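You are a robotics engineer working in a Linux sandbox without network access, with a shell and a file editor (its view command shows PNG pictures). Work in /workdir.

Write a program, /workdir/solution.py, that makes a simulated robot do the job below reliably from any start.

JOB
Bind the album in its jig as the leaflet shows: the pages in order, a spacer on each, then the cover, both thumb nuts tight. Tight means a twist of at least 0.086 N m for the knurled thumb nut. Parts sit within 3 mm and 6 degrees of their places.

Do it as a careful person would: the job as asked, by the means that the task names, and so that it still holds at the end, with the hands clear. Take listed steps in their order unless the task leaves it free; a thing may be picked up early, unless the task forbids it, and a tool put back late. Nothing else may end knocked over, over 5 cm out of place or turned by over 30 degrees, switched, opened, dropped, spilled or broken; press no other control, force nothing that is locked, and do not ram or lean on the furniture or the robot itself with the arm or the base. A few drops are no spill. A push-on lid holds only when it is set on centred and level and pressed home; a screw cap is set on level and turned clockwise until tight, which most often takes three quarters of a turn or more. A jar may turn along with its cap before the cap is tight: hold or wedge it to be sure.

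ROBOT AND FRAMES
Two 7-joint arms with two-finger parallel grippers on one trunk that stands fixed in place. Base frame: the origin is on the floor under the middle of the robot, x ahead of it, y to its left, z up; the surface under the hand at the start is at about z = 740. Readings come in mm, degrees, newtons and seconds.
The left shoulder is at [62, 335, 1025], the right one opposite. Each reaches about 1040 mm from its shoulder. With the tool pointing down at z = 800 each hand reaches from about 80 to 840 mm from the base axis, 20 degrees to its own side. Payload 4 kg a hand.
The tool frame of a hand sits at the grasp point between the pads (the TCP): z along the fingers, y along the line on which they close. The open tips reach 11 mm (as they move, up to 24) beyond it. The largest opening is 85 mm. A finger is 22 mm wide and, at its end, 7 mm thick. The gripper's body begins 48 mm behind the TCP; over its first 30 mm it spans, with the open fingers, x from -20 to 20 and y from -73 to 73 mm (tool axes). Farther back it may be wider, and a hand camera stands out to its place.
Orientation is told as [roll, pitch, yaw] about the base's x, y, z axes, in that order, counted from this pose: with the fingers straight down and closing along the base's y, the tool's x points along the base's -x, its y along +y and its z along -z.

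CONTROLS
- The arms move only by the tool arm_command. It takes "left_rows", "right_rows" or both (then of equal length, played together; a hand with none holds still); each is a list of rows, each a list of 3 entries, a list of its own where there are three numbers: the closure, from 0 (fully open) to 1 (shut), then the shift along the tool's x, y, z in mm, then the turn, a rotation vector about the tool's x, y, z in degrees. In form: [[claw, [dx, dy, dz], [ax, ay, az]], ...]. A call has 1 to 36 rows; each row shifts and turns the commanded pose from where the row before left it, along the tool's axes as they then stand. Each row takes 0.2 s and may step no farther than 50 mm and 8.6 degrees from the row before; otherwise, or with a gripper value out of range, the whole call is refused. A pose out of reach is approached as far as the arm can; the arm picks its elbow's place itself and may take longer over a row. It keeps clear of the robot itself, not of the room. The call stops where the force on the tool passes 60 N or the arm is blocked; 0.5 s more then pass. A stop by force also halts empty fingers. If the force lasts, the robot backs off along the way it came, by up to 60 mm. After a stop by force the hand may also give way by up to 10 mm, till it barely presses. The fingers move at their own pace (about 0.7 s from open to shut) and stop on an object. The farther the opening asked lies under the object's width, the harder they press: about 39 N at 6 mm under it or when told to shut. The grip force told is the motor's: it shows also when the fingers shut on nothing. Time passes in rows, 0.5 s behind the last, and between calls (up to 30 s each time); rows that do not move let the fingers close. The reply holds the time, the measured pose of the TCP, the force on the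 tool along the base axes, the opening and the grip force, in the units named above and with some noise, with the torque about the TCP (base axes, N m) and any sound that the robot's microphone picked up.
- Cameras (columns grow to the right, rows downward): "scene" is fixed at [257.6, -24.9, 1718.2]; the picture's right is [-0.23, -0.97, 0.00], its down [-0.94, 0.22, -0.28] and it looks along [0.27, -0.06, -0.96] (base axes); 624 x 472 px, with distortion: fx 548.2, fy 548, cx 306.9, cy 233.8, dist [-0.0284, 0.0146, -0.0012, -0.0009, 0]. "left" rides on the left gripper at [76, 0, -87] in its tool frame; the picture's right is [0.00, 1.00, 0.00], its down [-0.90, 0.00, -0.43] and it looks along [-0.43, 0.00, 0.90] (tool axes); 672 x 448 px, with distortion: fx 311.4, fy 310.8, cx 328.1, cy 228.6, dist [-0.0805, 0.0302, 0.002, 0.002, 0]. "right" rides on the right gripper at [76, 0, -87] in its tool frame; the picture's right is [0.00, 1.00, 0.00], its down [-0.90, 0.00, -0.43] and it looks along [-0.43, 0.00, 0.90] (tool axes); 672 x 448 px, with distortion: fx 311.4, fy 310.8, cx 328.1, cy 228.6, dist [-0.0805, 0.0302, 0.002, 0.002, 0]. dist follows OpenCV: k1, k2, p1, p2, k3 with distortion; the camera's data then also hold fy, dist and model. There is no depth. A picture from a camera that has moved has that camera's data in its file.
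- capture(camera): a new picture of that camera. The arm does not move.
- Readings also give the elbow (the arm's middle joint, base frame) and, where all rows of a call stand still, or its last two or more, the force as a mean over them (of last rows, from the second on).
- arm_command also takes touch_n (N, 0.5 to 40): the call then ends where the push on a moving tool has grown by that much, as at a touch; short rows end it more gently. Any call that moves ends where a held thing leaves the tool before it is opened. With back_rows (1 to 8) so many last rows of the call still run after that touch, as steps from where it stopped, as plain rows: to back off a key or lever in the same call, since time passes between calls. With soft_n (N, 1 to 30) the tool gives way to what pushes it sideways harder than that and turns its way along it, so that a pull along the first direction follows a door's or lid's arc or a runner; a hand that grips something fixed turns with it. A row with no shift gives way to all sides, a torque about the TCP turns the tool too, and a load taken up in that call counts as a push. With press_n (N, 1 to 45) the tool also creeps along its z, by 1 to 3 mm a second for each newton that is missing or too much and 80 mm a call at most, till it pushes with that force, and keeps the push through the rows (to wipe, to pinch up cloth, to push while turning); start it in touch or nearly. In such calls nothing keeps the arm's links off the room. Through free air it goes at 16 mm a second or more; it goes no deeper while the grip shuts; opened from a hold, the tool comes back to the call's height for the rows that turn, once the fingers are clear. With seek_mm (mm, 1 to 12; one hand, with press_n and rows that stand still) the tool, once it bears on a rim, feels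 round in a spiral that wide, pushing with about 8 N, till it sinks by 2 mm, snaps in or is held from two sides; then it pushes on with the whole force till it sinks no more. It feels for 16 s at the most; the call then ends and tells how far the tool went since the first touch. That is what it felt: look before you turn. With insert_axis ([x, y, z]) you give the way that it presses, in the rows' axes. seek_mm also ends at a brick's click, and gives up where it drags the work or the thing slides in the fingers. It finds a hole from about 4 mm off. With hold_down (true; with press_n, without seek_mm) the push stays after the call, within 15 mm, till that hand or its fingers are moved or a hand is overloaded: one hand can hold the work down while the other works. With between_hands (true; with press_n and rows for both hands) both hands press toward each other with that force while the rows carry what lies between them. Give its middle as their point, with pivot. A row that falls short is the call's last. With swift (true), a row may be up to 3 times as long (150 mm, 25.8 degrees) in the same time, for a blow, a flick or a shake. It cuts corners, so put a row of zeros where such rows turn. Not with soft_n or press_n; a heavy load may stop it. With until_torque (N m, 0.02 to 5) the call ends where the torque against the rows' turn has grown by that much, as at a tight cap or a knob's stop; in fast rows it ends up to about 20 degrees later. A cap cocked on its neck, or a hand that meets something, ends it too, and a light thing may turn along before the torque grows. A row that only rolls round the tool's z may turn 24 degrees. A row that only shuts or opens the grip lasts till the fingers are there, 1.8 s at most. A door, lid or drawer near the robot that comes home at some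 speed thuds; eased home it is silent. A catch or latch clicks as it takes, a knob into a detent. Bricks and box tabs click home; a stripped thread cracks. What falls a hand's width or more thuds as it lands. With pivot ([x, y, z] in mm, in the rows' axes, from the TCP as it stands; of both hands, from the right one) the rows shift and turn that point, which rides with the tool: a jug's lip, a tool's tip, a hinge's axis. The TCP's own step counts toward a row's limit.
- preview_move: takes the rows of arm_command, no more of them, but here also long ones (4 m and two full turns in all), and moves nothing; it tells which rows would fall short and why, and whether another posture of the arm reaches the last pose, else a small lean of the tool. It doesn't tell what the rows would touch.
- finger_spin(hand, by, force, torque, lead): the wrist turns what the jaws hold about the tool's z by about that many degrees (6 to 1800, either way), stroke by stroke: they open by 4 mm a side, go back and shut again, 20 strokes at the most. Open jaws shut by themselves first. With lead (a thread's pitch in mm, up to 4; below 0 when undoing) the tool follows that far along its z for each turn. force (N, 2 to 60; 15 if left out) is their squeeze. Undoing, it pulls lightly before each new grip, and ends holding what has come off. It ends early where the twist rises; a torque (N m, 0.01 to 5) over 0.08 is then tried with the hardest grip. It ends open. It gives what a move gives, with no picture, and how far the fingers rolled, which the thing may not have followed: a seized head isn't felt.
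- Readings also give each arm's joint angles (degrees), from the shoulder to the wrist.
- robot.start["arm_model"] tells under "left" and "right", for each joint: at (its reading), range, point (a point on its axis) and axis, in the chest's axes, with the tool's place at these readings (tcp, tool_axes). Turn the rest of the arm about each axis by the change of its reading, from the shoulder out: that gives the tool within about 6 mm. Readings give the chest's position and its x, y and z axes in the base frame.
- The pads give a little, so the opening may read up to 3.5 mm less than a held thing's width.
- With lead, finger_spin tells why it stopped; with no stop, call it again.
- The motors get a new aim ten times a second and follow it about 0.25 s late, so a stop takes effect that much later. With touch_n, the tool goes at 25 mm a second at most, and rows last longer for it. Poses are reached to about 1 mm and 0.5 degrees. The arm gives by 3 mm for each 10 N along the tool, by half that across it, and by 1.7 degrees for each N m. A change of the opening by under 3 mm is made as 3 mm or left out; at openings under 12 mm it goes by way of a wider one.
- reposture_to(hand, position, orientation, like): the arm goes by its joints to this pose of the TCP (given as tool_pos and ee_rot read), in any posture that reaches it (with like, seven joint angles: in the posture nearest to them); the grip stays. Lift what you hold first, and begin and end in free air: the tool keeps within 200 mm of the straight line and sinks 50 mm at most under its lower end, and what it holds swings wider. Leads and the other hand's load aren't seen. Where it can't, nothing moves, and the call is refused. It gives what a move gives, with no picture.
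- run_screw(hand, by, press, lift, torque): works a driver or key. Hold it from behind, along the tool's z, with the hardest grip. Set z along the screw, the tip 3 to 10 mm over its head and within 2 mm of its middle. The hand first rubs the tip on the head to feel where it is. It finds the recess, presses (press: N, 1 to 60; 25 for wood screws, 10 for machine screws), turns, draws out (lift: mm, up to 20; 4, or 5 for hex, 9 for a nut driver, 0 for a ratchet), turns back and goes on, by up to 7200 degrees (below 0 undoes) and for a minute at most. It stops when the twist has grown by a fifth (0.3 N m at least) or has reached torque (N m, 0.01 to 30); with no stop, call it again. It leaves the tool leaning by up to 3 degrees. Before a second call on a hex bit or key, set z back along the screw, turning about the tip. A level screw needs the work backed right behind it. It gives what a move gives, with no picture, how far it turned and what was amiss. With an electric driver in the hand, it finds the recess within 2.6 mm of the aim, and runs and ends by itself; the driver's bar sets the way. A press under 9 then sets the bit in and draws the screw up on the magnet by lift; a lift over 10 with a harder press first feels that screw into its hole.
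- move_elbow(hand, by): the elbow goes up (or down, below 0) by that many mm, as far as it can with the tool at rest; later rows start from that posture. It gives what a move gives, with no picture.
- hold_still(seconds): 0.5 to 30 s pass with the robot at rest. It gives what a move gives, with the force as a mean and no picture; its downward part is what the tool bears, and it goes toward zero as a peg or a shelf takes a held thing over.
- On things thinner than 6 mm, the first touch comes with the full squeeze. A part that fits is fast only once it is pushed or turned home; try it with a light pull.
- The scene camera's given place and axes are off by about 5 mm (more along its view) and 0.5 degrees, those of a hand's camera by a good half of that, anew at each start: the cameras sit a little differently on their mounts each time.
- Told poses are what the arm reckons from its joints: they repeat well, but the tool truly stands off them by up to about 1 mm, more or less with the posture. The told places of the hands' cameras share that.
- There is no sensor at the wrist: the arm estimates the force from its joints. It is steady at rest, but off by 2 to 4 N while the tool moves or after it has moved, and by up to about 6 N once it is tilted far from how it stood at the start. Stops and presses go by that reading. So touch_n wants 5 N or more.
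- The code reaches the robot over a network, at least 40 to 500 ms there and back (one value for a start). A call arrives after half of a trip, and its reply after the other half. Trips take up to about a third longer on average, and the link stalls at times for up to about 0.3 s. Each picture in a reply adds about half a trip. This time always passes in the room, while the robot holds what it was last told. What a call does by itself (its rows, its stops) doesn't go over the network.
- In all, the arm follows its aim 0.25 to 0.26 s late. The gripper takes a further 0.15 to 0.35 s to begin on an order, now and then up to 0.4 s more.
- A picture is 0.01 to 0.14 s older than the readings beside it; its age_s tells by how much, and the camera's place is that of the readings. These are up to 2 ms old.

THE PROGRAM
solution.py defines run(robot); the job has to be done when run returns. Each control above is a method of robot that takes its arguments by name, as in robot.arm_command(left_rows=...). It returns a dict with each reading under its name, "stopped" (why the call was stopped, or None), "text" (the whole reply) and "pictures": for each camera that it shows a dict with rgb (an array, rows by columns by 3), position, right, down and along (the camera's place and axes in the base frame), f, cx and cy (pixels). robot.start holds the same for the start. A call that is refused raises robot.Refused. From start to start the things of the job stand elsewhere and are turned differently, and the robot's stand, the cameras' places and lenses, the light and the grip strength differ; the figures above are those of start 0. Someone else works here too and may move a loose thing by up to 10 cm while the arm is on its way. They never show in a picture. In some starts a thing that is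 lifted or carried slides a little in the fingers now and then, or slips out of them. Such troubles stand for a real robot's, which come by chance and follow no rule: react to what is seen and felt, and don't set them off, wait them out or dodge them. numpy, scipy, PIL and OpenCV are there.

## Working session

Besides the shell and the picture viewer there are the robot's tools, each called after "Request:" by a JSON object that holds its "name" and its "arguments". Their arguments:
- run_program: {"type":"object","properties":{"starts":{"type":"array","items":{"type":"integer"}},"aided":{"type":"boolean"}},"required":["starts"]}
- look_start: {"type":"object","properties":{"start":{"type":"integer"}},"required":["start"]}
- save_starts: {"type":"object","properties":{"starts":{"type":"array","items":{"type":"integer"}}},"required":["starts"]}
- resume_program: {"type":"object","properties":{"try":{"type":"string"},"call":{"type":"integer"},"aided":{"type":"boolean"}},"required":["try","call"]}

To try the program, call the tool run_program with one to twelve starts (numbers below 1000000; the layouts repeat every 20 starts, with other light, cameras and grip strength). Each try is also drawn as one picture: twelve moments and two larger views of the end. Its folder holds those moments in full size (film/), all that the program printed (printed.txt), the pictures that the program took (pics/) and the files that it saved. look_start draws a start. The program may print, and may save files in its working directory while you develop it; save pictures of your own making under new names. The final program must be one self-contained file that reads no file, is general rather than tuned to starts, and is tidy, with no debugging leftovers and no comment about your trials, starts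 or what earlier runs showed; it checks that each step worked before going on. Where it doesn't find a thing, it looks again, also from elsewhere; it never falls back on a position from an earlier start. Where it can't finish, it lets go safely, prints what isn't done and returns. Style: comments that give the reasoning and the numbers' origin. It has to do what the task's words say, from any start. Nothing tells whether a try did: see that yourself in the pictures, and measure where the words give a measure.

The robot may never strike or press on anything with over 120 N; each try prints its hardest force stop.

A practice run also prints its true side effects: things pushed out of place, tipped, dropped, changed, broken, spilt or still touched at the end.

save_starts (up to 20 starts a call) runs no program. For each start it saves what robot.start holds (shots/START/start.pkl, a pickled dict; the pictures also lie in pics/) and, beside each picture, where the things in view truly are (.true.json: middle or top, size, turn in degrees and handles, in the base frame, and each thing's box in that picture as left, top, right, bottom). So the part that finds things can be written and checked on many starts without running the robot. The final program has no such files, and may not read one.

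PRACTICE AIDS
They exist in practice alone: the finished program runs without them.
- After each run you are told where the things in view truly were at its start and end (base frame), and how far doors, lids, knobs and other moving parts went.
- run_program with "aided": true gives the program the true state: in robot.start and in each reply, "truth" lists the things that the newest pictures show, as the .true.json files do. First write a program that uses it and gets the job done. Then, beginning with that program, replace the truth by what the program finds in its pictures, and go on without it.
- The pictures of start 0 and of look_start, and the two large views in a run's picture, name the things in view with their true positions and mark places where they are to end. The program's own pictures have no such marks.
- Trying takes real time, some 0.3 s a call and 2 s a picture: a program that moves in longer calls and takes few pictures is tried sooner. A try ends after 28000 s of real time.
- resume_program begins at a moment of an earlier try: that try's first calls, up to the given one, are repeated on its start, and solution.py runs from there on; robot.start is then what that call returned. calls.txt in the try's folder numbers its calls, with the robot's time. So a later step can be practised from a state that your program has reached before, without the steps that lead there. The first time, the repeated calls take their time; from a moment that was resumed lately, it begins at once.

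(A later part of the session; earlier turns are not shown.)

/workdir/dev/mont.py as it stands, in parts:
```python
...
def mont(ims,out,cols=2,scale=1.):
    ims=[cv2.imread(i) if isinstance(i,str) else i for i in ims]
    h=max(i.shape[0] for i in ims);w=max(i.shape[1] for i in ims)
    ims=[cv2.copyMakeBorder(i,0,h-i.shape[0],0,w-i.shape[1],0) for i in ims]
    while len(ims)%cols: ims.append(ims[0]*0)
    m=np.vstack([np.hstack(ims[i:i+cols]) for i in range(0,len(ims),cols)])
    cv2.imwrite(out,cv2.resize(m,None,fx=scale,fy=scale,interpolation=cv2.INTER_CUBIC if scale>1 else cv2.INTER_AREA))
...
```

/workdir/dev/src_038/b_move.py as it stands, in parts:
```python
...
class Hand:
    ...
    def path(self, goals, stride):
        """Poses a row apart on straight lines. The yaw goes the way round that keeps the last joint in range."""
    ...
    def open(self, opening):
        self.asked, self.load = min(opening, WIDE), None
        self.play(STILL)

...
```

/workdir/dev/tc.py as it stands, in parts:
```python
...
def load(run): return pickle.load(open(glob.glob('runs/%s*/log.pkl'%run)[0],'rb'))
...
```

Request:
{"name": "run_program", "arguments": {"starts": [0,1,2,3,4,5,6,7,8,9,10,11]}}

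```text
start 0: the program ran to its end; ended at 459 s after 294 calls; force stops 0; side effects: none; picture: runs/040_start0/film.png
truly, at the start (base frame, mm): pink album page middle [520.0, -302.0, 760.0], turned -88.0 degrees; spacer strip middle [520.0, 117.0, 759.0], turned -90.0 degrees; green album page middle [520.0, 191.0, 760.0], turned -92.0 degrees; spacer strip middle [520.0, 270.0, 759.0], turned -90.0 degrees; yellow album page middle [520.0, 44.0, 760.0], turned -89.0 degrees; spacer strip middle [520.0, -378.0, 759.0], turned -90.0 degrees; front cover middle [520.0, -205.0, 759.0], turned -91.0 degrees; knurled thumb nut middle [380.0, 63.0, 754.0], turned 29.0 degrees; knurled thumb nut middle [434.0, -274.0, 754.0], turned 7.0 degrees; back cover middle [520.0, -80.0, 771.0], turned -90.0 degrees; album project board middle [480.0, -80.0, 750.0], turned -90.0 degrees
truly, at the end (base frame, mm): pink album page middle [522.0, -83.0, 762.0], turned -90.0 degrees; green album page middle [521.0, -83.0, 767.0], turned -90.0 degrees; spacer strip middle [521.0, -60.0, 773.0], turned 90.0 degrees; yellow album page middle [520.0, -82.0, 772.0], turned -90.0 degrees; front cover middle [521.0, -79.0, 776.0], turned -90.0 degrees; knurled thumb nut middle [380.0, 63.0, 754.0], turned 29.0 degrees; knurled thumb nut middle [434.0, -274.0, 754.0], turned 7.0 degrees
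Trying again: forced drop.
Trying again: forced drop.
Trying again: forced drop.
Trying again: forced drop.
Trying again: forced drop.
Trying again: forced drop.
Trying again: forced drop.
The album is bound.

start 1: the program ran to its end; ended at 494 s after 289 calls; force stops 0; side effects: none; picture: runs/040_start1/film.png
truly, at the start (base frame, mm): pink album page middle [470.0, -302.0, 760.0], turned -88.0 degrees; spacer strip middle [470.0, 117.0, 759.0], turned -90.0 degrees; green album page middle [470.0, 191.0, 760.0], turned -92.0 degrees; spacer strip middle [470.0, 270.0, 759.0], turned -90.0 degrees; yellow album page middle [470.0, 44.0, 760.0], turned -89.0 degrees; spacer strip middle [470.0, -378.0, 759.0], turned -90.0 degrees; front cover middle [470.0, -205.0, 759.0], turned -91.0 degrees; knurled thumb nut middle [351.0, -121.0, 754.0], turned 127.0 degrees; knurled thumb nut middle [384.0, -345.0, 754.0], turned -26.0 degrees; back cover middle [470.0, -80.0, 771.0], turned -90.0 degrees; album project board middle [430.0, -80.0, 750.0], turned -90.0 degrees; album leaflet middle [732.0, -90.0, 873.0], turned -94.0 degrees
truly, at the end (base frame, mm): pink album page middle [470.0, -83.0, 762.0], turned -90.0 degrees; spacer strip middle [470.0, -60.0, 764.0], turned -90.0 degrees; green album page middle [470.0, -83.0, 767.0], turned -90.0 degrees; yellow album page middle [470.0, -83.0, 772.0], turned -90.0 degrees; front cover middle [470.0, -79.0, 776.0], turned -90.0 degrees; knurled thumb nut middle [351.0, -121.0, 754.0], turned 127.0 degrees; knurled thumb nut middle [384.0, -345.0, 754.0], turned -26.0 degrees
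Trying again: forced drop.
Trying again: forced drop.
Trying again: the fingers do not hold it.
Trying again: forced drop.
Trying again: forced drop.
Trying again: forced drop.
Trying again: forced drop.
Trying again: forced drop.
The album is bound.

start 2: the program ran to its end; ended at 1741 s after 813 calls; force stops 0; side effects: none; picture: runs/040_start2/film.png
truly, at the start (base frame, mm): pink album page middle [620.0, -352.0, 760.0], turned -88.0 degrees; spacer strip middle [620.0, 67.0, 759.0], turned -90.0 degrees; green album page middle [620.0, 141.0, 760.0], turned -92.0 degrees; spacer strip middle [620.0, 220.0, 759.0], turned -90.0 degrees; yellow album page middle [620.0, -6.0, 760.0], turned -89.0 degrees; spacer strip middle [620.0, -428.0, 759.0], turned -90.0 degrees; front cover middle [620.0, -255.0, 759.0], turned -91.0 degrees; knurled thumb nut middle [461.0, -55.0, 754.0], turned -172.0 degrees; knurled thumb nut middle [688.0, -479.0, 754.0], turned 35.0 degrees; album project board middle [580.0, -130.0, 750.0], turned -90.0 degrees; back cover middle [620.0, -130.0, 771.0], turned -90.0 degrees
truly, at the end (base frame, mm): pink album page middle [620.0, -135.0, 765.0], turned -90.0 degrees; green album page middle [619.0, -133.0, 770.0], turned -90.0 degrees; spacer strip middle [621.0, -111.0, 774.0], turned -90.0 degrees; yellow album page middle [621.0, -134.0, 775.0], turned -90.0 degrees; front cover middle [619.0, -172.0, 761.0], turned -91.0 degrees; knurled thumb nut middle [461.0, -55.0, 754.0], turned -172.0 degrees; knurled thumb nut middle [688.0, -479.0, 754.0], turned 35.0 degrees
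Trying again: forced drop.
Trying again: forced drop.
Trying again: the fingers do not hold it.
Trying again: the fingers do not hold it.
Trying again: the fingers do not hold it.
Trying again: the fingers do not hold it.
Trying again: forced drop.
Trying again: forced drop.
Trying again: forced drop.
Trying again: the fingers do not hold it.
Trying again: forced drop.
Trying again: no cover was found.
Trying again: no cover was found.
Trying again: no cover was found.
Trying again: no cover was found.
Trying again: no cover was found.
Trying again: no cover was found.
Trying again: no cover was found.
Trying again: no cover was found.
Trying again: no cover was found.
Trying again: no cover was found.
Trying again: no cover was found.
Trying again: no cover was found.
Trying again: no cover was found.
Trying again: no cover was found.
Trying again: no cover was found.
Trying again: no cover was found.
Trying again: no cover was found.
Trying again: no cover was found.
Trying again: no cover was found.
Trying again: no cover was found.
Stopped, as a step failed too often. Not done: cover, thumb nut, thumb nut.

start 3: the program ran to its end; ended at 635 s after 369 calls; force stops 0; side effects: none; picture: runs/040_start3/film.png
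truly, at the start (base frame, mm): pink album page middle [520.0, -352.0, 760.0], turned -88.0 degrees; spacer strip middle [520.0, 67.0, 759.0], turned -90.0 degrees; green album page middle [520.0, 141.0, 760.0], turned -92.0 degrees; spacer strip middle [520.0, 220.0, 759.0], turned -90.0 degrees; yellow album page middle [520.0, -6.0, 760.0], turned -89.0 degrees; spacer strip middle [520.0, -428.0, 759.0], turned -90.0 degrees; front cover middle [520.0, -255.0, 759.0], turned -91.0 degrees; knurled thumb nut middle [435.0, -356.0, 754.0], turned -171.0 degrees; knurled thumb nut middle [400.0, -427.0, 754.0], turned 98.0 degrees; back cover middle [520.0, -130.0, 771.0], turned -90.0 degrees; album project board middle [480.0, -130.0, 750.0], turned -90.0 degrees; album leaflet middle [834.0, -123.0, 873.0], turned -77.0 degrees
truly, at the end (base frame, mm): pink album page middle [519.0, -134.0, 762.0], turned -90.0 degrees; spacer strip middle [519.0, -112.0, 763.0], turned 90.0 degrees; green album page middle [520.0, -134.0, 767.0], turned -90.0 degrees; yellow album page middle [520.0, -135.0, 772.0], turned -90.0 degrees; spacer strip middle [519.0, -111.0, 768.0], turned -90.0 degrees; front cover middle [519.0, -131.0, 776.0], turned -90.0 degrees; knurled thumb nut middle [435.0, -356.0, 754.0], turned -171.0 degrees; knurled thumb nut middle [400.0, -427.0, 754.0], turned 98.0 degrees
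Trying again: forced drop.
Trying again: the fingers do not hold it.
Trying again: forced drop.
Trying again: forced drop.
Trying again: forced drop.
Trying again: forced drop.
Trying again: no yellow page was found.
Trying again: the fingers do not hold it.
Trying again: forced drop.
Trying again: forced drop.
The album is bound.

start 4: the program ran to its end; ended at 613 s after 354 calls; force stops 0; side effects: none; picture: runs/040_start4/film.png
truly, at the start (base frame, mm): pink album page middle [520.0, -352.0, 760.0], turned -88.0 degrees; spacer strip middle [520.0, 67.0, 759.0], turned -90.0 degrees; green album page middle [520.0, 141.0, 760.0], turned -92.0 degrees; spacer strip middle [520.0, 220.0, 759.0], turned -90.0 degrees; yellow album page middle [520.0, -6.0, 760.0], turned -89.0 degrees; spacer strip middle [520.0, -428.0, 759.0], turned -90.0 degrees; front cover middle [520.0, -255.0, 759.0], turned -91.0 degrees; knurled thumb nut middle [358.0, -245.0, 754.0], turned -23.0 degrees; knurled thumb nut middle [335.0, -360.0, 754.0], turned -172.0 degrees; back cover middle [520.0, -130.0, 771.0], turned -90.0 degrees; album project board middle [480.0, -130.0, 750.0], turned -90.0 degrees
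truly, at the end (base frame, mm): pink album page middle [519.0, -135.0, 762.0], turned -89.0 degrees; spacer strip middle [519.0, -112.0, 763.0], turned -90.0 degrees; green album page middle [519.0, -135.0, 767.0], turned -90.0 degrees; yellow album page middle [519.0, -135.0, 772.0], turned -90.0 degrees; front cover middle [519.0, -130.0, 776.0], turned -90.0 degrees; knurled thumb nut middle [358.0, -245.0, 754.0], turned -23.0 degrees; knurled thumb nut middle [335.0, -360.0, 754.0], turned -172.0 degrees
Trying again: forced drop.
Trying again: forced drop.
Trying again: the fingers do not hold it.
Trying again: the fingers do not hold it.
Trying again: the fingers do not hold it.
Trying again: the fingers do not hold it.
Trying again: forced drop.
Trying again: forced drop.
Trying again: forced drop.
Trying again: the fingers do not hold it.
Trying again: forced drop.
Trying again: forced drop.
The album is bound.

start 5: the program ran to its end; ended at 362 s after 229 calls; force stops 0; side effects: none; picture: runs/040_start5/film.png
truly, at the start (base frame, mm): pink album page middle [670.0, -402.0, 760.0], turned -88.0 degrees; spacer strip middle [670.0, 17.0, 759.0], turned -90.0 degrees; green album page middle [670.0, 91.0, 760.0], turned -92.0 degrees; spacer strip middle [670.0, 170.0, 759.0], turned -90.0 degrees; yellow album page middle [670.0, -56.0, 760.0], turned -89.0 degrees; spacer strip middle [670.0, -478.0, 759.0], turned -90.0 degrees; front cover middle [670.0, -305.0, 759.0], turned -91.0 degrees; knurled thumb nut middle [530.0, -264.0, 754.0], turned 6.0 degrees; knurled thumb nut middle [552.0, -69.0, 754.0], turned 53.0 degrees; album project board middle [630.0, -180.0, 750.0], turned -90.0 degrees; back cover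 middle [670.0, -180.0, 771.0], turned -90.0 degrees
truly, at the end (base frame, mm): pink album page middle [669.0, -185.0, 762.0], turned -90.0 degrees; spacer strip middle [582.0, -105.0, 749.0], turned 93.0 degrees; green album page middle [670.0, 91.0, 760.0], turned -92.0 degrees; spacer strip middle [670.0, 170.0, 759.0], turned -90.0 degrees; yellow album page middle [671.0, -52.0, 760.0], turned -92.0 degrees; spacer strip middle [670.0, -478.0, 759.0], turned -90.0 degrees; front cover middle [670.0, -305.0, 759.0], turned -91.0 degrees; knurled thumb nut middle [530.0, -264.0, 754.0], turned 6.0 degrees; knurled thumb nut middle [552.0, -69.0, 754.0], turned 53.0 degrees
Trying again: forced drop.
Trying again: forced drop.
Trying again: a finger came down on something.
Trying again: a finger came down on something.
Trying again: a finger came down on something.
Trying again: a finger came down on something.
Trying again: a finger came down on something.
Trying again: a finger came down on something.
Trying again: a finger came down on something.
Trying again: a finger came down on something.
Trying again: a finger came down on something.
Trying again: a finger came down on something.
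Trying again: a finger came down on something.
Trying again: the fingers do not hold it.
Trying again: a finger came down on something.
Stopped, as a step failed too often. Not done: spacer, green page, spacer, yellow page, spacer, cover, thumb nut, thumb nut.

start 6: the program ran to its end; ended at 1141 s after 572 calls; force stops 0; side effects: none; picture: runs/040_start6/film.png
truly, at the start (base frame, mm): pink album page middle [670.0, -302.0, 760.0], turned -88.0 degrees; spacer strip middle [670.0, 117.0, 759.0], turned -90.0 degrees; green album page middle [670.0, 191.0, 760.0], turned -92.0 degrees; spacer strip middle [670.0, 270.0, 759.0], turned -90.0 degrees; yellow album page middle [670.0, 44.0, 760.0], turned -89.0 degrees; spacer strip middle [670.0, -378.0, 759.0], turned -90.0 degrees; front cover middle [670.0, -205.0, 759.0], turned -91.0 degrees; knurled thumb nut middle [583.0, 78.0, 754.0], turned -156.0 degrees; knurled thumb nut middle [501.0, -237.0, 754.0], turned -41.0 degrees; album project board middle [630.0, -80.0, 750.0], turned -90.0 degrees; back cover middle [670.0, -80.0, 771.0], turned -90.0 degrees
truly, at the end (base frame, mm): pink album page middle [672.0, -84.0, 762.0], turned -90.0 degrees; spacer strip middle [666.0, -8.0, 756.0], turned 3.0 degrees; green album page middle [671.0, -84.0, 767.0], turned -90.0 degrees; spacer strip middle [671.0, -61.0, 768.0], turned -90.0 degrees; yellow album page middle [671.0, -83.0, 772.0], turned -90.0 degrees; front cover middle [670.0, -204.0, 759.0], turned -91.0 degrees; knurled thumb nut middle [583.0, 78.0, 754.0], turned -156.0 degrees; knurled thumb nut middle [501.0, -237.0, 754.0], turned -41.0 degrees
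Trying again: forced drop.
Trying again: the fingers do not hold it.
Trying again: forced drop.
Trying again: a finger came down on something.
Trying again: the fingers do not hold it.
Trying again: the fingers do not hold it.
Trying again: forced drop.
Trying again: forced drop.
Trying again: forced drop.
Trying again: the fingers do not hold it.
Trying again: no spacer was found.
Trying again: no spacer was found.
Trying again: no spacer was found.
Trying again: no spacer was found.
Trying again: no spacer was found.
Trying again: no spacer was found.
Trying again: no spacer was found.
Trying again: no spacer was found.
Trying again: no spacer was found.
Trying again: no spacer was found.
Trying again: no spacer was found.
Trying again: no spacer was found.
Trying again: no spacer was found.
Trying again: no spacer was found.
Trying again: no spacer was found.
Trying again: no spacer was found.
Trying again: no spacer was found.
Trying again: no spacer was found.
Trying again: no spacer was found.
Stopped, as a step failed too often. Not done: spacer, cover, thumb nut, thumb nut.

start 7: the program ran to its end; ended at 438 s after 294 calls; force stops 0; side effects: none; picture: runs/040_start7/film.png
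truly, at the start (base frame, mm): pink album page middle [520.0, -352.0, 760.0], turned -88.0 degrees; spacer strip middle [520.0, 67.0, 759.0], turned -90.0 degrees; green album page middle [520.0, 141.0, 760.0], turned -92.0 degrees; spacer strip middle [520.0, 220.0, 759.0], turned -90.0 degrees; yellow album page middle [520.0, -6.0, 760.0], turned -89.0 degrees; spacer strip middle [520.0, -428.0, 759.0], turned -90.0 degrees; front cover middle [520.0, -255.0, 759.0], turned -91.0 degrees; knurled thumb nut middle [396.0, -187.0, 754.0], turned 61.0 degrees; knurled thumb nut middle [330.0, -267.0, 754.0], turned -122.0 degrees; back cover middle [520.0, -130.0, 771.0], turned -90.0 degrees; album project board middle [480.0, -130.0, 750.0], turned -90.0 degrees; album leaflet middle [818.0, -237.0, 873.0], turned -90.0 degrees
truly, at the end (base frame, mm): pink album page middle [521.0, -133.0, 762.0], turned -90.0 degrees; spacer strip middle [521.0, -110.0, 763.0], turned -90.0 degrees; green album page middle [520.0, -133.0, 767.0], turned -90.0 degrees; yellow album page middle [521.0, -133.0, 772.0], turned -90.0 degrees; front cover middle [521.0, -129.0, 776.0], turned -90.0 degrees; knurled thumb nut middle [396.0, -187.0, 754.0], turned 61.0 degrees; knurled thumb nut middle [330.0, -267.0, 754.0], turned -122.0 degrees
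Trying again: forced drop.
Trying again: the fingers do not hold it.
Trying again: forced drop.
Trying again: the fingers do not hold it.
Trying again: forced drop.
Trying again: forced drop.
Trying again: forced drop.
Trying again: forced drop.
Trying again: forced drop.
The album is bound.

start 8: the program ran to its end; ended at 406 s after 233 calls; force stops 0; side effects: none; picture: runs/040_start8/film.png
truly, at the start (base frame, mm): pink album page middle [670.0, -302.0, 760.0], turned -88.0 degrees; spacer strip middle [670.0, 117.0, 759.0], turned -90.0 degrees; green album page middle [670.0, 191.0, 760.0], turned -92.0 degrees; spacer strip middle [670.0, 270.0, 759.0], turned -90.0 degrees; yellow album page middle [670.0, 44.0, 760.0], turned -89.0 degrees; spacer strip middle [670.0, -378.0, 759.0], turned -90.0 degrees; front cover middle [670.0, -205.0, 759.0], turned -91.0 degrees; knurled thumb nut middle [546.0, -144.0, 754.0], turned -8.0 degrees; knurled thumb nut middle [517.0, -42.0, 754.0], turned -128.0 degrees; album project board middle [630.0, -80.0, 750.0], turned -90.0 degrees; back cover middle [670.0, -80.0, 771.0], turned -90.0 degrees
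truly, at the end (base frame, mm): pink album page middle [669.0, -83.0, 762.0], turned -90.0 degrees; spacer strip middle [603.0, -4.0, 749.0], turned -89.0 degrees; green album page middle [670.0, 191.0, 760.0], turned -92.0 degrees; spacer strip middle [670.0, 270.0, 759.0], turned -90.0 degrees; yellow album page middle [670.0, 46.0, 760.0], turned -91.0 degrees; spacer strip middle [670.0, -378.0, 759.0], turned -90.0 degrees; front cover middle [670.0, -206.0, 759.0], turned -91.0 degrees; knurled thumb nut middle [546.0, -144.0, 754.0], turned -8.0 degrees; knurled thumb nut middle [517.0, -42.0, 754.0], turned -128.0 degrees
Trying again: forced drop.
Trying again: the fingers do not hold it.
Trying again: forced drop.
Trying again: a finger came down on something.
Trying again: a finger came down on something.
Trying again: a finger came down on something.
Trying again: the right arm did not get there (out of reach).
Trying again: a finger came down on something.
Trying again: a finger came down on something.
Trying again: a finger came down on something.
Trying again: a finger came down on something.
Trying again: a finger came down on something.
Trying again: a finger came down on something.
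Trying again: a finger came down on something.
Trying again: a finger came down on something.
Trying again: a finger came down on something.
Stopped, as a step failed too often. Not done: spacer, green page, spacer, yellow page, spacer, cover, thumb nut, thumb nut.

start 9: the program ran to its end; ended at 430 s after 280 calls; force stops 0; side effects: none; picture: runs/040_start9/film.png
truly, at the start (base frame, mm): pink album page middle [520.0, -352.0, 760.0], turned -88.0 degrees; spacer strip middle [520.0, 67.0, 759.0], turned -90.0 degrees; green album page middle [520.0, 141.0, 760.0], turned -92.0 degrees; spacer strip middle [520.0, 220.0, 759.0], turned -90.0 degrees; yellow album page middle [520.0, -6.0, 760.0], turned -89.0 degrees; spacer strip middle [520.0, -428.0, 759.0], turned -90.0 degrees; front cover middle [520.0, -255.0, 759.0], turned -91.0 degrees; knurled thumb nut middle [407.0, -436.0, 754.0], turned -164.0 degrees; knurled thumb nut middle [306.0, -225.0, 749.0], turned -86.0 degrees; back cover middle [520.0, -130.0, 771.0], turned -90.0 degrees; album leaflet middle [789.0, -112.0, 873.0], turned -84.0 degrees; album project board middle [480.0, -130.0, 750.0], turned -90.0 degrees
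truly, at the end (base frame, mm): pink album page middle [521.0, -133.0, 762.0], turned -90.0 degrees; spacer strip middle [428.0, 0.0, 751.0], turned -90.0 degrees; green album page middle [520.0, 141.0, 760.0], turned -92.0 degrees; spacer strip middle [520.0, 220.0, 759.0], turned -90.0 degrees; yellow album page middle [428.0, -19.0, 750.0], turned -90.0 degrees; spacer strip middle [520.0, -428.0, 759.0], turned -90.0 degrees; front cover middle [520.0, -255.0, 759.0], turned -91.0 degrees; knurled thumb nut middle [407.0, -436.0, 754.0], turned -164.0 degrees; knurled thumb nut middle [306.0, -225.0, 749.0], turned -86.0 degrees
Trying again: the fingers do not hold it.
Trying again: forced drop.
Trying again: the fingers do not hold it.
Trying again: the fingers do not hold it.
Trying again: the fingers do not hold it.
Trying again: the fingers do not hold it.
Trying again: the fingers do not hold it.
Trying again: the fingers do not hold it.
Trying again: the fingers do not hold it.
Trying again: the fingers do not hold it.
Trying again: the fingers do not hold it.
Trying again: the fingers do not hold it.
Trying again: the fingers do not hold it.
Trying again: the fingers do not hold it.
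Trying again: the fingers do not hold it.
Stopped, as a step failed too often. Not done: spacer, green page, spacer, yellow page, spacer, cover, thumb nut, thumb nut.

start 10: the program ran to its end; ended at 526 s after 357 calls; force stops 0; side effects: none; picture: runs/040_start10/film.png
truly, at the start (base frame, mm): pink album page middle [520.0, -302.0, 760.0], turned -88.0 degrees; spacer strip middle [520.0, 117.0, 759.0], turned -90.0 degrees; green album page middle [520.0, 191.0, 760.0], turned -92.0 degrees; spacer strip middle [520.0, 270.0, 759.0], turned -90.0 degrees; yellow album page middle [520.0, 44.0, 760.0], turned -89.0 degrees; spacer strip middle [520.0, -378.0, 759.0], turned -90.0 degrees; front cover middle [520.0, -205.0, 759.0], turned -91.0 degrees; knurled thumb nut middle [344.0, -96.0, 754.0], turned -141.0 degrees; knurled thumb nut middle [414.0, -8.0, 754.0], turned 83.0 degrees; back cover middle [520.0, -80.0, 771.0], turned -90.0 degrees; album project board middle [480.0, -80.0, 750.0], turned -90.0 degrees
truly, at the end (base frame, mm): pink album page middle [519.0, -83.0, 762.0], turned -90.0 degrees; spacer strip middle [520.0, -60.0, 763.0], turned -90.0 degrees; green album page middle [519.0, -83.0, 767.0], turned -90.0 degrees; yellow album page middle [518.0, -84.0, 772.0], turned -90.0 degrees; front cover middle [519.0, -80.0, 776.0], turned -90.0 degrees; knurled thumb nut middle [344.0, -96.0, 754.0], turned -141.0 degrees; knurled thumb nut middle [414.0, -8.0, 754.0], turned 83.0 degrees
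Trying again: forced drop.
Trying again: the fingers do not hold it.
Trying again: forced drop.
Trying again: forced drop.
Trying again: the fingers do not hold it.
Trying again: the fingers do not hold it.
Trying again: forced drop.
Trying again: forced drop.
Trying again: the fingers do not hold it.
Trying again: the fingers do not hold it.
Trying again: forced drop.
Trying again: forced drop.
Trying again: the fingers do not hold it.
Trying again: the fingers do not hold it.
The album is bound.

start 11: the program ran to its end; ended at 397 s after 261 calls; force stops 0; side effects: none; picture: runs/040_start11/film.png
truly, at the start (base frame, mm): pink album page middle [520.0, -402.0, 760.0], turned -88.0 degrees; spacer strip middle [520.0, 17.0, 759.0], turned -90.0 degrees; green album page middle [520.0, 91.0, 760.0], turned -92.0 degrees; spacer strip middle [520.0, 170.0, 759.0], turned -90.0 degrees; yellow album page middle [520.0, -56.0, 760.0], turned -89.0 degrees; spacer strip middle [520.0, -478.0, 759.0], turned -90.0 degrees; front cover middle [520.0, -305.0, 759.0], turned -91.0 degrees; knurled thumb nut middle [373.0, -47.0, 754.0], turned 152.0 degrees; knurled thumb nut middle [324.0, -408.0, 754.0], turned -24.0 degrees; album project board middle [480.0, -180.0, 750.0], turned -90.0 degrees; back cover middle [520.0, -180.0, 771.0], turned -90.0 degrees
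truly, at the end (base frame, mm): pink album page middle [519.0, -183.0, 762.0], turned -90.0 degrees; spacer strip middle [519.0, -161.0, 764.0], turned -91.0 degrees; green album page middle [519.0, -184.0, 767.0], turned -90.0 degrees; yellow album page middle [520.0, -184.0, 772.0], turned -90.0 degrees; front cover middle [520.0, -180.0, 776.0], turned -90.0 degrees; knurled thumb nut middle [373.0, -47.0, 754.0], turned 152.0 degrees; knurled thumb nut middle [324.0, -408.0, 754.0], turned -24.0 degrees
Trying again: forced drop.
Trying again: forced drop.
Trying again: the fingers do not hold it.
Trying again: the fingers do not hold it.
Trying again: forced drop.
Trying again: forced drop.
Trying again: forced drop.
Trying again: forced drop.
The album is bound.
```

```bash
cd /workdir && cat > dev/tr.sh <<'E'
#!/bin/sh
# compact trace: run dir, from time, to time
grep -v "^   fit\|is_home  -> False\|see_in_hand\|stack RAISED\|stack (.*False" runs/$1/trace.txt | awk -v a=$2 -v b=$3 '{ if ($1+0>0) t=$1+0; if (t>=a && t<=b) print }' | sed 's/: the force on the tool changed by as much as was asked; the//; s/stopped in //; s/  */ /g; s/(right hand)//; s/(left hand)//' | cut -c1-170
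E
chmod +x dev/tr.sh; echo == 5; dev/tr.sh 040_start5 130 260; echo == 8; dev/tr.sh 040_start8 150 250
```

```text
== 5
132 pick_part -> None ['load', '[ -0.73 0. 18.67 -178.71 0.21 -18.78]']
 look 16 right [26, 59, -16, 55, 24, 59, -45]
 FORCED DROP spacer s 0.80 moving [ 670.21 -125.78 797.15 -0.18 0.13 -0.05]
 look 17 right [10, 58, -21, 55, 19, 69, -29]
140 inspect_part (spacer [ 669.41 -125.35 757.64 -0.18 0.13 -0.05] True) -> ([ 670.21 -105.33 750.26 1. 0.27 -0.93])
 look 18 right [14, 51, -17, 71, 24, 50, -39]
142 inspect_part (spacer [ 670.21 -105.33 750.26 1. 0.27 -0.93] True) -> ([ 670.54 -105.2 751.63 0.02 -0.9 -0.93])
 stop right row 3  [666.9, -105.3, 782.6] [0.7, 1.4, 0.8] [-0.17, 0.39, -0.01] 26.5
147 pick_part RAISED a finger came down on something
 look 19 right [14, 51, -17, 71, 23, 50, -38]
151 inspect_part (spacer [ 670.54 -105.2 751.63 0.02 -0.9 -0.93] True) -> ([ 670.6 -105.25 751.21 -0.02 -0.37 -0.89])
 stop right row 4  [658.8, -104.5, 782.4] [-0.2, -1.5, 2.7] [0.13, 0.26, 0.01] 26.5
156 pick_part RAISED a finger came down on something
 look 20 right [15, 51, -16, 71, 22, 50, -38]
159 inspect_part (spacer [ 670.6 -105.25 751.21 -0.02 -0.37 -0.89] True) -> ([ 670.66 -105.33 750.98 0.49 -0.42 -0.9 ])
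 stop right row 4  [674.6, -105.2, 782.6] [-1.5, 1.5, 3.6] [-0.2, 0.24, 0.04] 26.8
166 pick_part RAISED a finger came down on something
 look 21 right [15, 51, -15, 72, 22, 49, -37]
171 inspect_part (spacer [ 670.66 -105.33 750.98 0.49 -0.42 -0.9 ] True) -> ([ 670.43 -105.44 752.01 0.11 -0.64 -0.93])
 stop right row 10  [666.1, -104.3, 776.7] [1.2, 0.4, -0.5] [-0.07, 0.44, 0.17] 0.0
180 drag_clear -> None
 look 22 right [17, 47, -13, 80, 21, 45, -39]
184 inspect_part (spacer [ 635.43 -105.44 752. 0.11 -0.64 -0.93] True) -> ([ 656.04 -105.43 751.17 0.28 -0.51 -0.69])
 look 23 right [16, 49, -14, 75, 20, 48, -37]
185 inspect_part (spacer [ 656.04 -105.43 751.17 0.28 -0.51 -0.69] True) -> ([ 656.3 -105.32 751.81 0.07 -0.38 -0.71])
 stop right row 5  [652.2, -102.3, 783.7] [-3.0, 1.1, 3.2] [0.01, -0.03, 0.02] 20.5
194 pick_part RAISED a finger came down on something
 look 24 right [17, 49, -12, 75, 20, 47, -37]
199 inspect_part (spacer [ 656.3 -105.32 751.81 0.07 -0.38 -0.71] True) -> ([ 656.25 -105.69 751.57 0.47 -0.91 -0.72])
 stop right row 4  [660.4, -105.7, 782.4] [0.3, 0.7, 0.4] [-0.08, 0.21, -0.15] 26.5
204 pick_part RAISED a finger came down on something
 look 25 right [17, 49, -12, 75, 19, 47, -36]
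208 inspect_part (spacer [ 656.25 -105.69 751.57 0.47 -0.91 -0.72] True) -> ([ 656.05 -105.33 752.08 0.59 -0.63 -0.74])
 stop right row 9  [650.5, -104.6, 776.5] [-0.1, 1.2, -0.7] [-0.34, 0.26, 0.03] 0.0
216 drag_clear -> None
 look 26 right [18, 45, -10, 83, 18, 43, -38]
220 inspect_part (spacer [ 621.05 -105.34 752.06 0.59 -0.63 -0.74] True) -> ([ 641.9 -104.59 751.02 0.36 -0.22 -0.44])
 look 27 right [18, 47, -10, 78, 18, 45, -37]
222 inspect_part (spacer [ 641.9 -104.59 751.02 0.36 -0.22 -0.44] True) -> ([ 641.57 -104.68 751.45 -0.23 -0.84 -0.42])
 stop right row 4  [637.9, -105.0, 782.6] [-1.2, 1.5, 1.8] [-0.44, 0.0, -0.31] 26.5
227 pick_part RAISED a finger came down on something
 look 28 right [18, 47, -10, 79, 18, 45, -36]
231 inspect_part (spacer [ 641.57 -104.68 751.45 -0.23 -0.84 -0.42] True) -> ([ 641.8 -104.72 751.52 0.07 -0.31 -0.42])
 stop right row 3  [630.1, -104.5, 782.4] [-0.9, -0.8, 1.8] [0.17, 0.18, -0.17] 25.5
236 pick_part RAISED a finger came down on something
 look 29 right [18, 47, -10, 79, 17, 45, -36]
239 inspect_part (spacer [ 641.8 -104.72 751.52 0.07 -0.31 -0.42] True) -> ([ 641.86 -104.65 750.99 -0.25 0.11 -0.4 ])
 stop right row 9  [636.8, -105.5, 776.5] [0.2, 0.9, -1.3] [-0.14, 0.1, 0.06] 0.0
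248 drag_clear -> None
 look 30 right [20, 43, -8, 86, 16, 41, -38]
252 inspect_part (spacer [ 606.86 -104.66 750.97 -0.25 0.11 -0.4 ] True) -> ([ 626.68 -103.06 751.1 1.19 -0.47 -0.21])
 look 31 right [20, 46, -8, 82, 16, 44, -36]
254 inspect_part (spacer [ 626.68 -103.06 751.1 1.19 -0.47 -0.21] True) -> ([ 626.77 -103.01 750.78 0.51 -0.11 -0.14])
 stop right row 4  [622.6, -102.6, 782.3] [-1.2, 0.8, 1.4] [-0.18, 0.32, -0.05] 26.5
260 pick_part RAISED a finger came down on something
 look 32 right [20, 45, -8, 82, 16, 43, -36]
== 8
151 inspect_part (spacer [668.12 117.91 759.88 0. 0. 0. ] True) -> ([669.92 116.77 761.95 0.05 -1.01 -0.12])
161 pick_part -> None ['load', '[ -1.08 0. 19.98 177.07 0.09 31.22]']
 look 16 right [37, 64, -14, 47, 30, 58, -55]
 FORCED DROP spacer s 0.93 moving [669.85 -48.84 796.96 0.08 -0.09 -0.19]
 look 17 right [18, 63, -20, 44, 18, 75, -33]
169 inspect_part (spacer [669.62 -49.31 757.83 -0.21 0.21 -0.19] True) -> ([669.04 -6.12 750.04 -2.45 0.46 -0.03])
 look 18 right [24, 56, -16, 60, 23, 57, -43]
171 inspect_part (spacer [669.04 -6.12 750.04 -2.45 0.46 -0.03] True) -> ([669.35 -6.86 752.06 0.25 -1.25 -0.05])
 stop right row 4  [664.8, -7.0, 782.4] [0.5, 0.1, 1.9] [-0.17, 0.25, 0.07] 26.4
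177 pick_part RAISED a finger came down on something
 look 19 right [24, 56, -15, 59, 23, 57, -43]
180 inspect_part (spacer [669.35 -6.86 752.06 0.25 -1.25 -0.05] True) -> ([669.75 -6.74 752.17 0.83 -0.98 -0.08])
 stop right row 4  [657.8, -7.1, 782.5] [-0.9, 0.0, 1.4] [-0.08, 0.11, -0.05] 26.4
186 pick_part RAISED a finger came down on something
 look 20 right [25, 56, -14, 59, 22, 57, -42]
190 inspect_part (spacer [669.75 -6.74 752.17 0.83 -0.98 -0.08] True) -> ([669.46 -6.68 752.02 0.29 -0.96 -0.12])
 stop right row 4  [673.9, -6.2, 782.5] [-0.4, 1.6, 2.2] [-0.37, 0.1, -0.02] 26.8
195 pick_part RAISED a finger came down on something
 look 21 right [25, 56, -13, 59, 21, 57, -42]
199 inspect_part (spacer [669.46 -6.68 752.02 0.29 -0.96 -0.12] True) -> ([669.53 -6.58 753.07 0.67 -1.87 -0.07])
 stop right row 10  [664.3, -5.8, 776.9] [-0.2, -1.0, 0.6] [0.13, 0.0, 0.08] 0.0
209 drag_clear -> None
 look 22 right [27, 52, -12, 68, 20, 52, -45]
213 inspect_part (spacer [634.53 -6.51 753.06 0.67 -1.87 -0.07] True) -> ([659.02 -6.26 751.5 -0.23 -0.66 0.1 ])
 look 23 right [26, 55, -12, 62, 20, 56, -42]
215 inspect_part (spacer [659.02 -6.26 751.5 -0.23 -0.66 0.1 ] True) -> ([658.6 -6.43 751.66 0.63 -0.74 0.12])
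 MOVE FAILED the right arm did not get there (out of reach) goal [ 655.27 -6.44 781.25 -179. -0.19 -18.81] at [ 655.4 -5.5 783.2 -178.84 0.12 -18.64] miss 2.2 [26.3, 58.2
224 pick_part RAISED the right arm did not get there (out of reach)
 look 24 right [28, 54, -6, 62, 14, 55, -38]
234 inspect_part (spacer [658.6 -6.43 751.66 0.63 -0.74 0.12] True) -> ([658.73 -6.5 751.92 0.46 -0.91 0.08])
 stop right row 4  [663.1, -6.4, 782.7] [0.3, -0.1, 2.4] [-0.17, 0.03, 0.08] 26.0
239 pick_part RAISED a finger came down on something
 look 25 right [29, 54, -6, 62, 13, 54, -38]
243 inspect_part (spacer [658.73 -6.5 751.92 0.46 -0.91 0.08] True) -> ([658.85 -6.61 752.18 0.18 -1.11 0.11])
 stop right row 10  [654.4, -6.3, 776.9] [1.9, -0.9, 0.6] [0.18, 0.45, 0.12] 0.0
```

```bash
cd /workdir && echo == 6; dev/tr.sh 040_start6 395 470 | head -40; echo == 2; dev/tr.sh 040_start2 100 260 | head -70;  grep -n "feel_height\|FORCED" runs/040_start2/trace.txt
```

```text
== 6
400 feel_height ([670.49 -60.81 759.82] 772.59 769.82 6.00) -> 769.27
400 is_home -> True
400 stack (spacer) -> True
 look 42 right [27, 62, -21, 49, 29, 64, -47]
403 inspect_part (yellow page [671.71 66.26 759.78 0. 0. 0. ] True) -> ([670.44 67.88 760.58 0.09 -0.55 1.07])
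412 pick_part -> None ['load', '[ -0.13 -19. 16.14 -179. 0.27 -18.81]']
 look 43 right [27, 63, -22, 49, 30, 62, -47]
 FORCED DROP yellow page s 1.00 still [671.51 -61.69 795.82 -0. -0.04 -0.08]
 look 44 right [13, 62, -26, 48, 24, 75, -33]
420 inspect_part (yellow page [671.21 -61.15 757.82 0.12 0.01 0.15] True) -> ([670.76 -60.16 772.12 -0.22 -0.57 0.15])
 stop right row 7  [671.0, -61.4, 795.5] [0.0, -3.2, 2.2] [0.36, -0.04, 0.05] 0.0
428 feel_height ([670.49 -60.81 759.82] 772.12 771.82 6.00) -> 771.48
428 is_home -> True
428 stack (yellow page) -> True
 look 45 right [-16, 18, -32, 93, 15, 57, -21]
 look 46 right [37, 45, -28, 49, 32, 82, -59]
438 survey -> None
 look 47 right [20, 67, -28, 38, 26, 80, -37]
443 inspect_part (spacer [665.71 -10.74 759.78 0. 0. 0. ] True) -> ([665.11 -11.92 751.84 -35.52 1.41 0.32])
 stop right row 8  [658.2, 0.1, 779.5] [0.9, -2.5, 0.2] [0.11, -0.03, -0.04] 26.5
453 pick_part RAISED the fingers do not hold it
 look 48 right [20, 57, -25, 60, 32, 59, -47]
459 inspect_part (spacer [665.64 -13.4 757.82 -35.61 1.21 0.85] True) -> None
 look 49 right [-20, 19, -37, 94, 18, 57, -23]
 look 50 right [36, 45, -31, 49, 35, 82, -60]
468 survey -> None
 look 51 right [-16, 30, -36, 94, 27, 50, -30]
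 look 52 right [34, 52, -28, 48, 35, 76, -58]
== 2
103 inspect_part (pink page [ 619.62 -195.08 757.64 0.31 0.21 1.43] True) -> ([ 619.38 -195.36 759.92 -5.06 -0.07 1.31])
114 pick_part -> None ['load', '[ -3. -27. 23.82 178.81 -0.31 19.29]']
 look 11 right [2, 44, -22, 91, 36, 42, -42]
 look 12 right [8, 47, -23, 87, 33, 42, -47]
129 thread_on_posts -> None
 look 13 right [6, 54, -29, 69, 26, 64, -36]
131 inspect_part (pink page [ 620. -111.26 761.64 0.01 -0.02 -0.03] True) -> ([ 619.4 -112.21 762.87 -5.32 0.13 0.28])
 stop right row 7  [620.2, -110.9, 786.4] [-1.1, -1.0, 1.8] [0.35, -0.15, -0.13] 0.0
139 feel_height ([ 620. -111.26 759.64] 762.87 761.64 6.00) -> 762.35
139 is_home -> True
139 stack (pink page) -> True
 look 14 right [29, 66, -24, 38, 22, 79, -44]
142 inspect_part (spacer [618.1 67.77 759.66 0. 0. 0. ] True) -> ([620.14 66.76 761.67 0.52 -0.88 -0.08])
152 pick_part -> None ['load', '[ 0.46 0. 17.23 179.8 0.6 -0.16]']
 look 15 right [28, 67, -25, 38, 24, 78, -44]
 FORCED DROP spacer s 0.93 still [620. -99.02 796.7 -0.13 0.08 -0.02]
 look 16 right [10, 54, -27, 66, 24, 65, -37]
161 inspect_part (spacer [619.4 -99.56 757.64 -0.13 0.08 -0.02] True) -> ([619.4 -98.01 764.65 -2.78 -0.45 3.2 ])
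 stop right row 6  [616.4, -97.8, 787.7] [-0.5, -0.7, 1.6] [0.1, -0.24, -0.06] 26.4
171 pick_part RAISED the fingers do not hold it
 look 17 right [12, 47, -24, 83, 31, 46, -44]
176 inspect_part (spacer [619.69 -98.63 757.64 0.2 0.01 3.15] True) -> ([618.07 -91.67 759.46 -3.75 1.93 -1.49])
 stop right row 5  [607.2, -90.2, 786.2] [0.1, -1.6, 2.5] [0.19, 0.01, -0.3] 26.7
184 pick_part RAISED the fingers do not hold it
 look 18 right [14, 47, -21, 82, 30, 46, -48]
191 inspect_part (spacer [618.47 -92.72 757.64 -3.85 1.93 -1.51] True) -> ([618.45 -89.78 759.93 -4.8 1.05 -1.69])
 stop right row 6  [623.7, -88.8, 786.0] [-0.3, -0.7, 1.6] [0.21, -0.16, -0.13] 26.1
200 pick_part RAISED the fingers do not hold it
 look 19 right [15, 47, -20, 82, 28, 46, -48]
206 inspect_part (spacer [619.25 -92.46 757.64 -4.8 1.06 -1.89] True) -> ([619.28 -86.53 760.32 -0.1 -0.83 -0.21])
 stop right row 9  [613.9, -86.3, 785.5] [-1.3, -0.3, 0.0] [0.16, -0.28, 0.06] 0.0
216 drag_clear -> None
 look 20 right [17, 43, -18, 89, 28, 42, -49]
221 inspect_part (spacer [584.28 -86.51 760.3 -0.1 -0.83 -0.21] True) -> ([600.87 -85.55 760.2 0.96 -0.63 -0.03])
 look 21 right [16, 45, -19, 85, 28, 44, -47]
223 inspect_part (spacer [600.87 -85.55 760.2 0.96 -0.63 -0.03] True) -> ([601.07 -85.92 760.44 0.8 -1.03 0.03])
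 stop right row 6  [598.3, -85.2, 786.9] [-1.1, -0.6, 1.9] [0.15, -0.16, 0.0] 26.1
232 pick_part RAISED the fingers do not hold it
 look 22 right [17, 45, -18, 85, 27, 44, -47]
238 inspect_part (spacer [600.94 -86.57 757.64 -0.1 0.5 -0.09] True) -> ([600.99 -85.76 760.37 0.3 -0.46 0. ])
 stop right row 6  [605.8, -85.3, 782.5] [-0.7, 2.3, 1.6] [-0.01, -0.19, -0.21] 25.5
248 pick_part -> None ['load', '[ -9.24 0. 20.66 179. 0. 18.97]']
 look 23 right [17, 47, -16, 84, 27, 42, -46]
 look 24 right [14, 48, -17, 82, 26, 43, -42]
8:51 feel_height ([ 619.99 -130.26  760.  ] 765.00 750.00) -> 759.64
26:   FORCED DROP pink page s 0.62 still [ 619.47 -194.52  796.27    0.31    0.21    1.43]
45:139 feel_height ([ 620.   -111.26  759.64] 762.87 761.64 6.00) -> 762.35
56:   FORCED DROP spacer s 0.93 still [620.   -99.02 796.7   -0.13   0.08  -0.02]
122:274 feel_height ([ 620.   -111.26  759.64] 769.83 764.64 6.00) -> 765.14
133:   FORCED DROP green page s 0.78 moving [620.69 -51.41 795.98   0.29   0.01  -2.05]
153:328 feel_height ([ 620.   -111.26  759.64] 768.08 766.64 6.00) -> 767.35
164:   FORCED DROP spacer s 0.32 still [ 620.09 -326.38  798.44   -0.19   -0.15   -0.59]
183:383 feel_height ([ 620.   -111.26  759.64] 773.19 769.64 6.00) -> 769.93
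194:   FORCED DROP yellow page s 0.86 still [619.6  -93.76 795.93   0.19   0.07   0.92]
270:476 feel_height ([ 620.   -111.26  759.64] 773.05 771.64 6.00) -> 771.96
281:   FORCED DROP spacer s 0.10 still [619.84 184.93 797.38  -0.05  -0.17  -0.39]
300:543 feel_height ([ 620.   -111.26  759.64] 776.31 774.64 6.00) -> 774.96
```

```bash
cd /workdir && cat > dev/lk.py <<'E'
"""montage of logged looks: run dir, out, indices"""
import pickle,sys,cv2,numpy as np
sys.path.insert(0,'dev'); from mont import mont
ims=[]
for spec in sys.argv[2:]:
    run,idx=spec.split(':'); L=pickle.load(open(f'runs/{run}/log.pkl','rb'))
    for i in idx.split(','):
        im=np.ascontiguousarray(L[int(i)]['pic']['rgb'][:,112:560,::-1]); cv2.putText(im,f'{run[4:]}:{i}',(4,18),0,.6,(0,0,255),2); ims.append(im)
mont(ims,sys.argv[1],min(4,len(ims)),1.0 if len(ims)<=3 else 0.85)
E
dev/tr.sh 040_start2 540 580 | head -20; python3 dev/lk.py pics/m.png 040_start6:47,48 040_start2:13,16,17,19,22 040_start9:16; dev/tr.sh 040_start9 130 175 | head -20
```

```text
543 feel_height ([ 620. -111.26 759.64] 776.31 774.64 6.00) -> 774.96
543 is_home -> True
543 stack (spacer) -> True
 look 57 right [0, 52, -31, 73, 27, 62, -34]
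546 inspect_part (cover [ 620.88 -152.23 759.57 0. 0. 0. ] True) -> None
 look 58 right [-14, 65, -66, 73, 59, 77, 130]
553 inspect_part (cover [ 621.1 -212.23 759.66 -0. -0. -180. ] True) -> None
 look 59 right [-36, 12, -45, 102, 13, 54, -13]
 look 60 right [27, 36, -39, 69, 36, 76, -67]
564 survey -> None
 look 61 right [-3, 55, -39, 72, 35, 65, -39]
568 inspect_part (cover [ 620.88 -152.23 759.57 0. 0. 0. ] True) -> None
 look 62 right [-3, 70, -70, 64, 63, 82, 124]
575 inspect_part (cover [ 624.1 -116.23 759.66 -0. -0. -180. ] True) -> None
 look 63 right [-15, 68, -72, 73, 63, 80, 128]
578 inspect_part (cover [ 621.1 -212.23 759.66 -0. -0. -180. ] True) -> None
 look 64 right [-32, 25, -45, 103, 27, 46, -25]
 look 65 right [26, 43, -37, 70, 39, 68, -65]
141 thread_on_posts -> None
 look 18 right [2, 46, -37, 91, 32, 54, -49]
144 inspect_part (pink page [ 519.94 -109.92 761.73 0.02 -0.02 -0.03] True) -> ([ 520.31 -109.63 761.89 -0.11 -0.45 -0.17])
 stop right row 6  [520.0, -110.5, 785.8] [0.9, 0.8, 1.2] [-0.05, 0.19, 0.22] 0.0
151 feel_height ([ 519.94 -109.92 759.73] 761.89 761.73 6.00) -> 761.75
151 is_home -> True
151 stack (pink page) -> True
 look 19 right [26, 57, -34, 64, 31, 68, -59]
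154 inspect_part (spacer [521.02 69.11 759.77 0. 0. 0. ] True) -> ([520.43 67.79 762.59 -0.03 -1.45 0.02])
162 pick_part -> None ['load', '[ 0.33 0. 17.51 -179.8 0.04 0. ]']
 look 20 right [26, 58, -34, 66, 32, 66, -60]
 FORCED DROP spacer s 0.30 still [520.3 13.79 796.65 -0.15 0.27 0.25]
 look 21 right [20, 52, -34, 74, 30, 62, -57]
170 inspect_part (spacer [520.3 14.1 757.73 -0.15 0.27 0.25] True) -> ([521.13 16. 768.96 0.55 -4.31 -1.24])
```

View /workdir/pics/m.png

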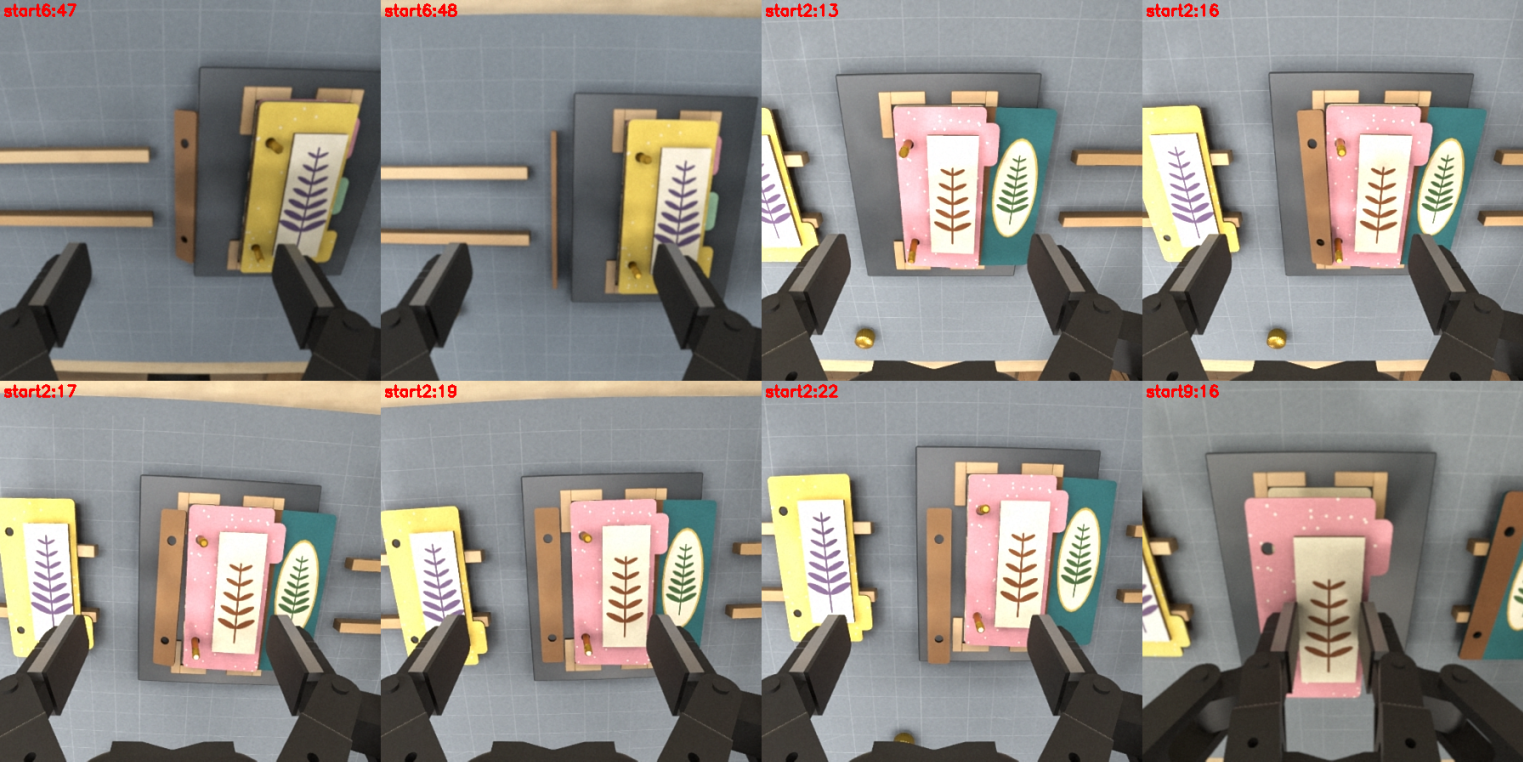

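```bash
cd /workdir && dev/tr.sh 040_start2 60 130 | head -30; python3 dev/lk.py pics/m.png 040_start2:8,9,10,11,12 040_start9:21,22 040_start3:0; grep -n "look\|RAISED" runs/040_start3/trace.txt | grep -B14 -A6 "no yellow" | head -30
```

```text
64 calibrate_left -> True
 look 6 right [-22, 10, -27, 102, 7, 54, -8]
 look 7 right [32, 34, -30, 69, 30, 74, -63]
79 survey -> None
 look 8 right [-18, 50, -30, 78, 26, 59, -17]
85 inspect_part (pink page [ 620.88 -328.23 759.57 0. 0. 0. ] True) -> ([ 619.52 -329.24 759.8 0.1 -0.18 1.45])
95 pick_part -> None ['load', '[ 0.35 -19. 14.4 -180. -0.23 0. ]']
 look 9 right [-18, 51, -30, 79, 28, 57, -16]
 FORCED DROP pink page s 0.62 still [ 619.47 -194.52 796.27 0.31 0.21 1.43]
 look 10 right [-4, 51, -30, 75, 26, 60, -28]
103 inspect_part (pink page [ 619.62 -195.08 757.64 0.31 0.21 1.43] True) -> ([ 619.38 -195.36 759.92 -5.06 -0.07 1.31])
114 pick_part -> None ['load', '[ -3. -27. 23.82 178.81 -0.31 19.29]']
 look 11 right [2, 44, -22, 91, 36, 42, -42]
 look 12 right [8, 47, -23, 87, 33, 42, -47]
129 thread_on_posts -> None
 look 13 right [6, 54, -29, 69, 26, 64, -36]
166:332 stack RAISED forced drop
167:   look 39 right [4, 46, -36, 90, 31, 54, -49]
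184:   look 40 right [-46, -6, -43, 116, -6, 53, 6]
185:   look 41 right [27, 30, -50, 83, 38, 75, -81]
187:   look 42 right [1, 51, -47, 87, 41, 60, -59]
204:   look 43 right [-4, 50, -48, 90, 42, 59, -50]
221:   look 44 right [-55, 18, -69, 119, 30, 43, -31]
222:   look 45 right [24, 38, -48, 85, 45, 68, -82]
224:   look 46 right [-7, 51, -52, 92, 45, 60, -52]
241:   look 47 right [3, 52, -47, 85, 41, 61, -65]
258:   look 48 right [-95, 25, -120, 129, 35, 55, -42]
259:   look 49 right [-86, -27, -130, 93, -11, 59, -44]
261:   look 50 right [-136, -46, -146, 87, -29, 57, -2]
278:   look 51 right [-139, -44, -146, 90, -28, 54, 8]
295:388 stack RAISED no yellow page was found
296:   look 52 right [-13, -5, -13, 117, -1, 53, 0]
297:   look 53 right [35, 26, -34, 83, 30, 71, -74]
299:   look 54 right [9, 46, -32, 87, 28, 55, -49]
316:   look 55 right [3, 45, -33, 91, 29, 53, -40]
333:   look 56 right [-37, 10, -43, 119, 13, 40, -14]
334:   look 57 right [30, 34, -37, 86, 38, 63, -78]
```

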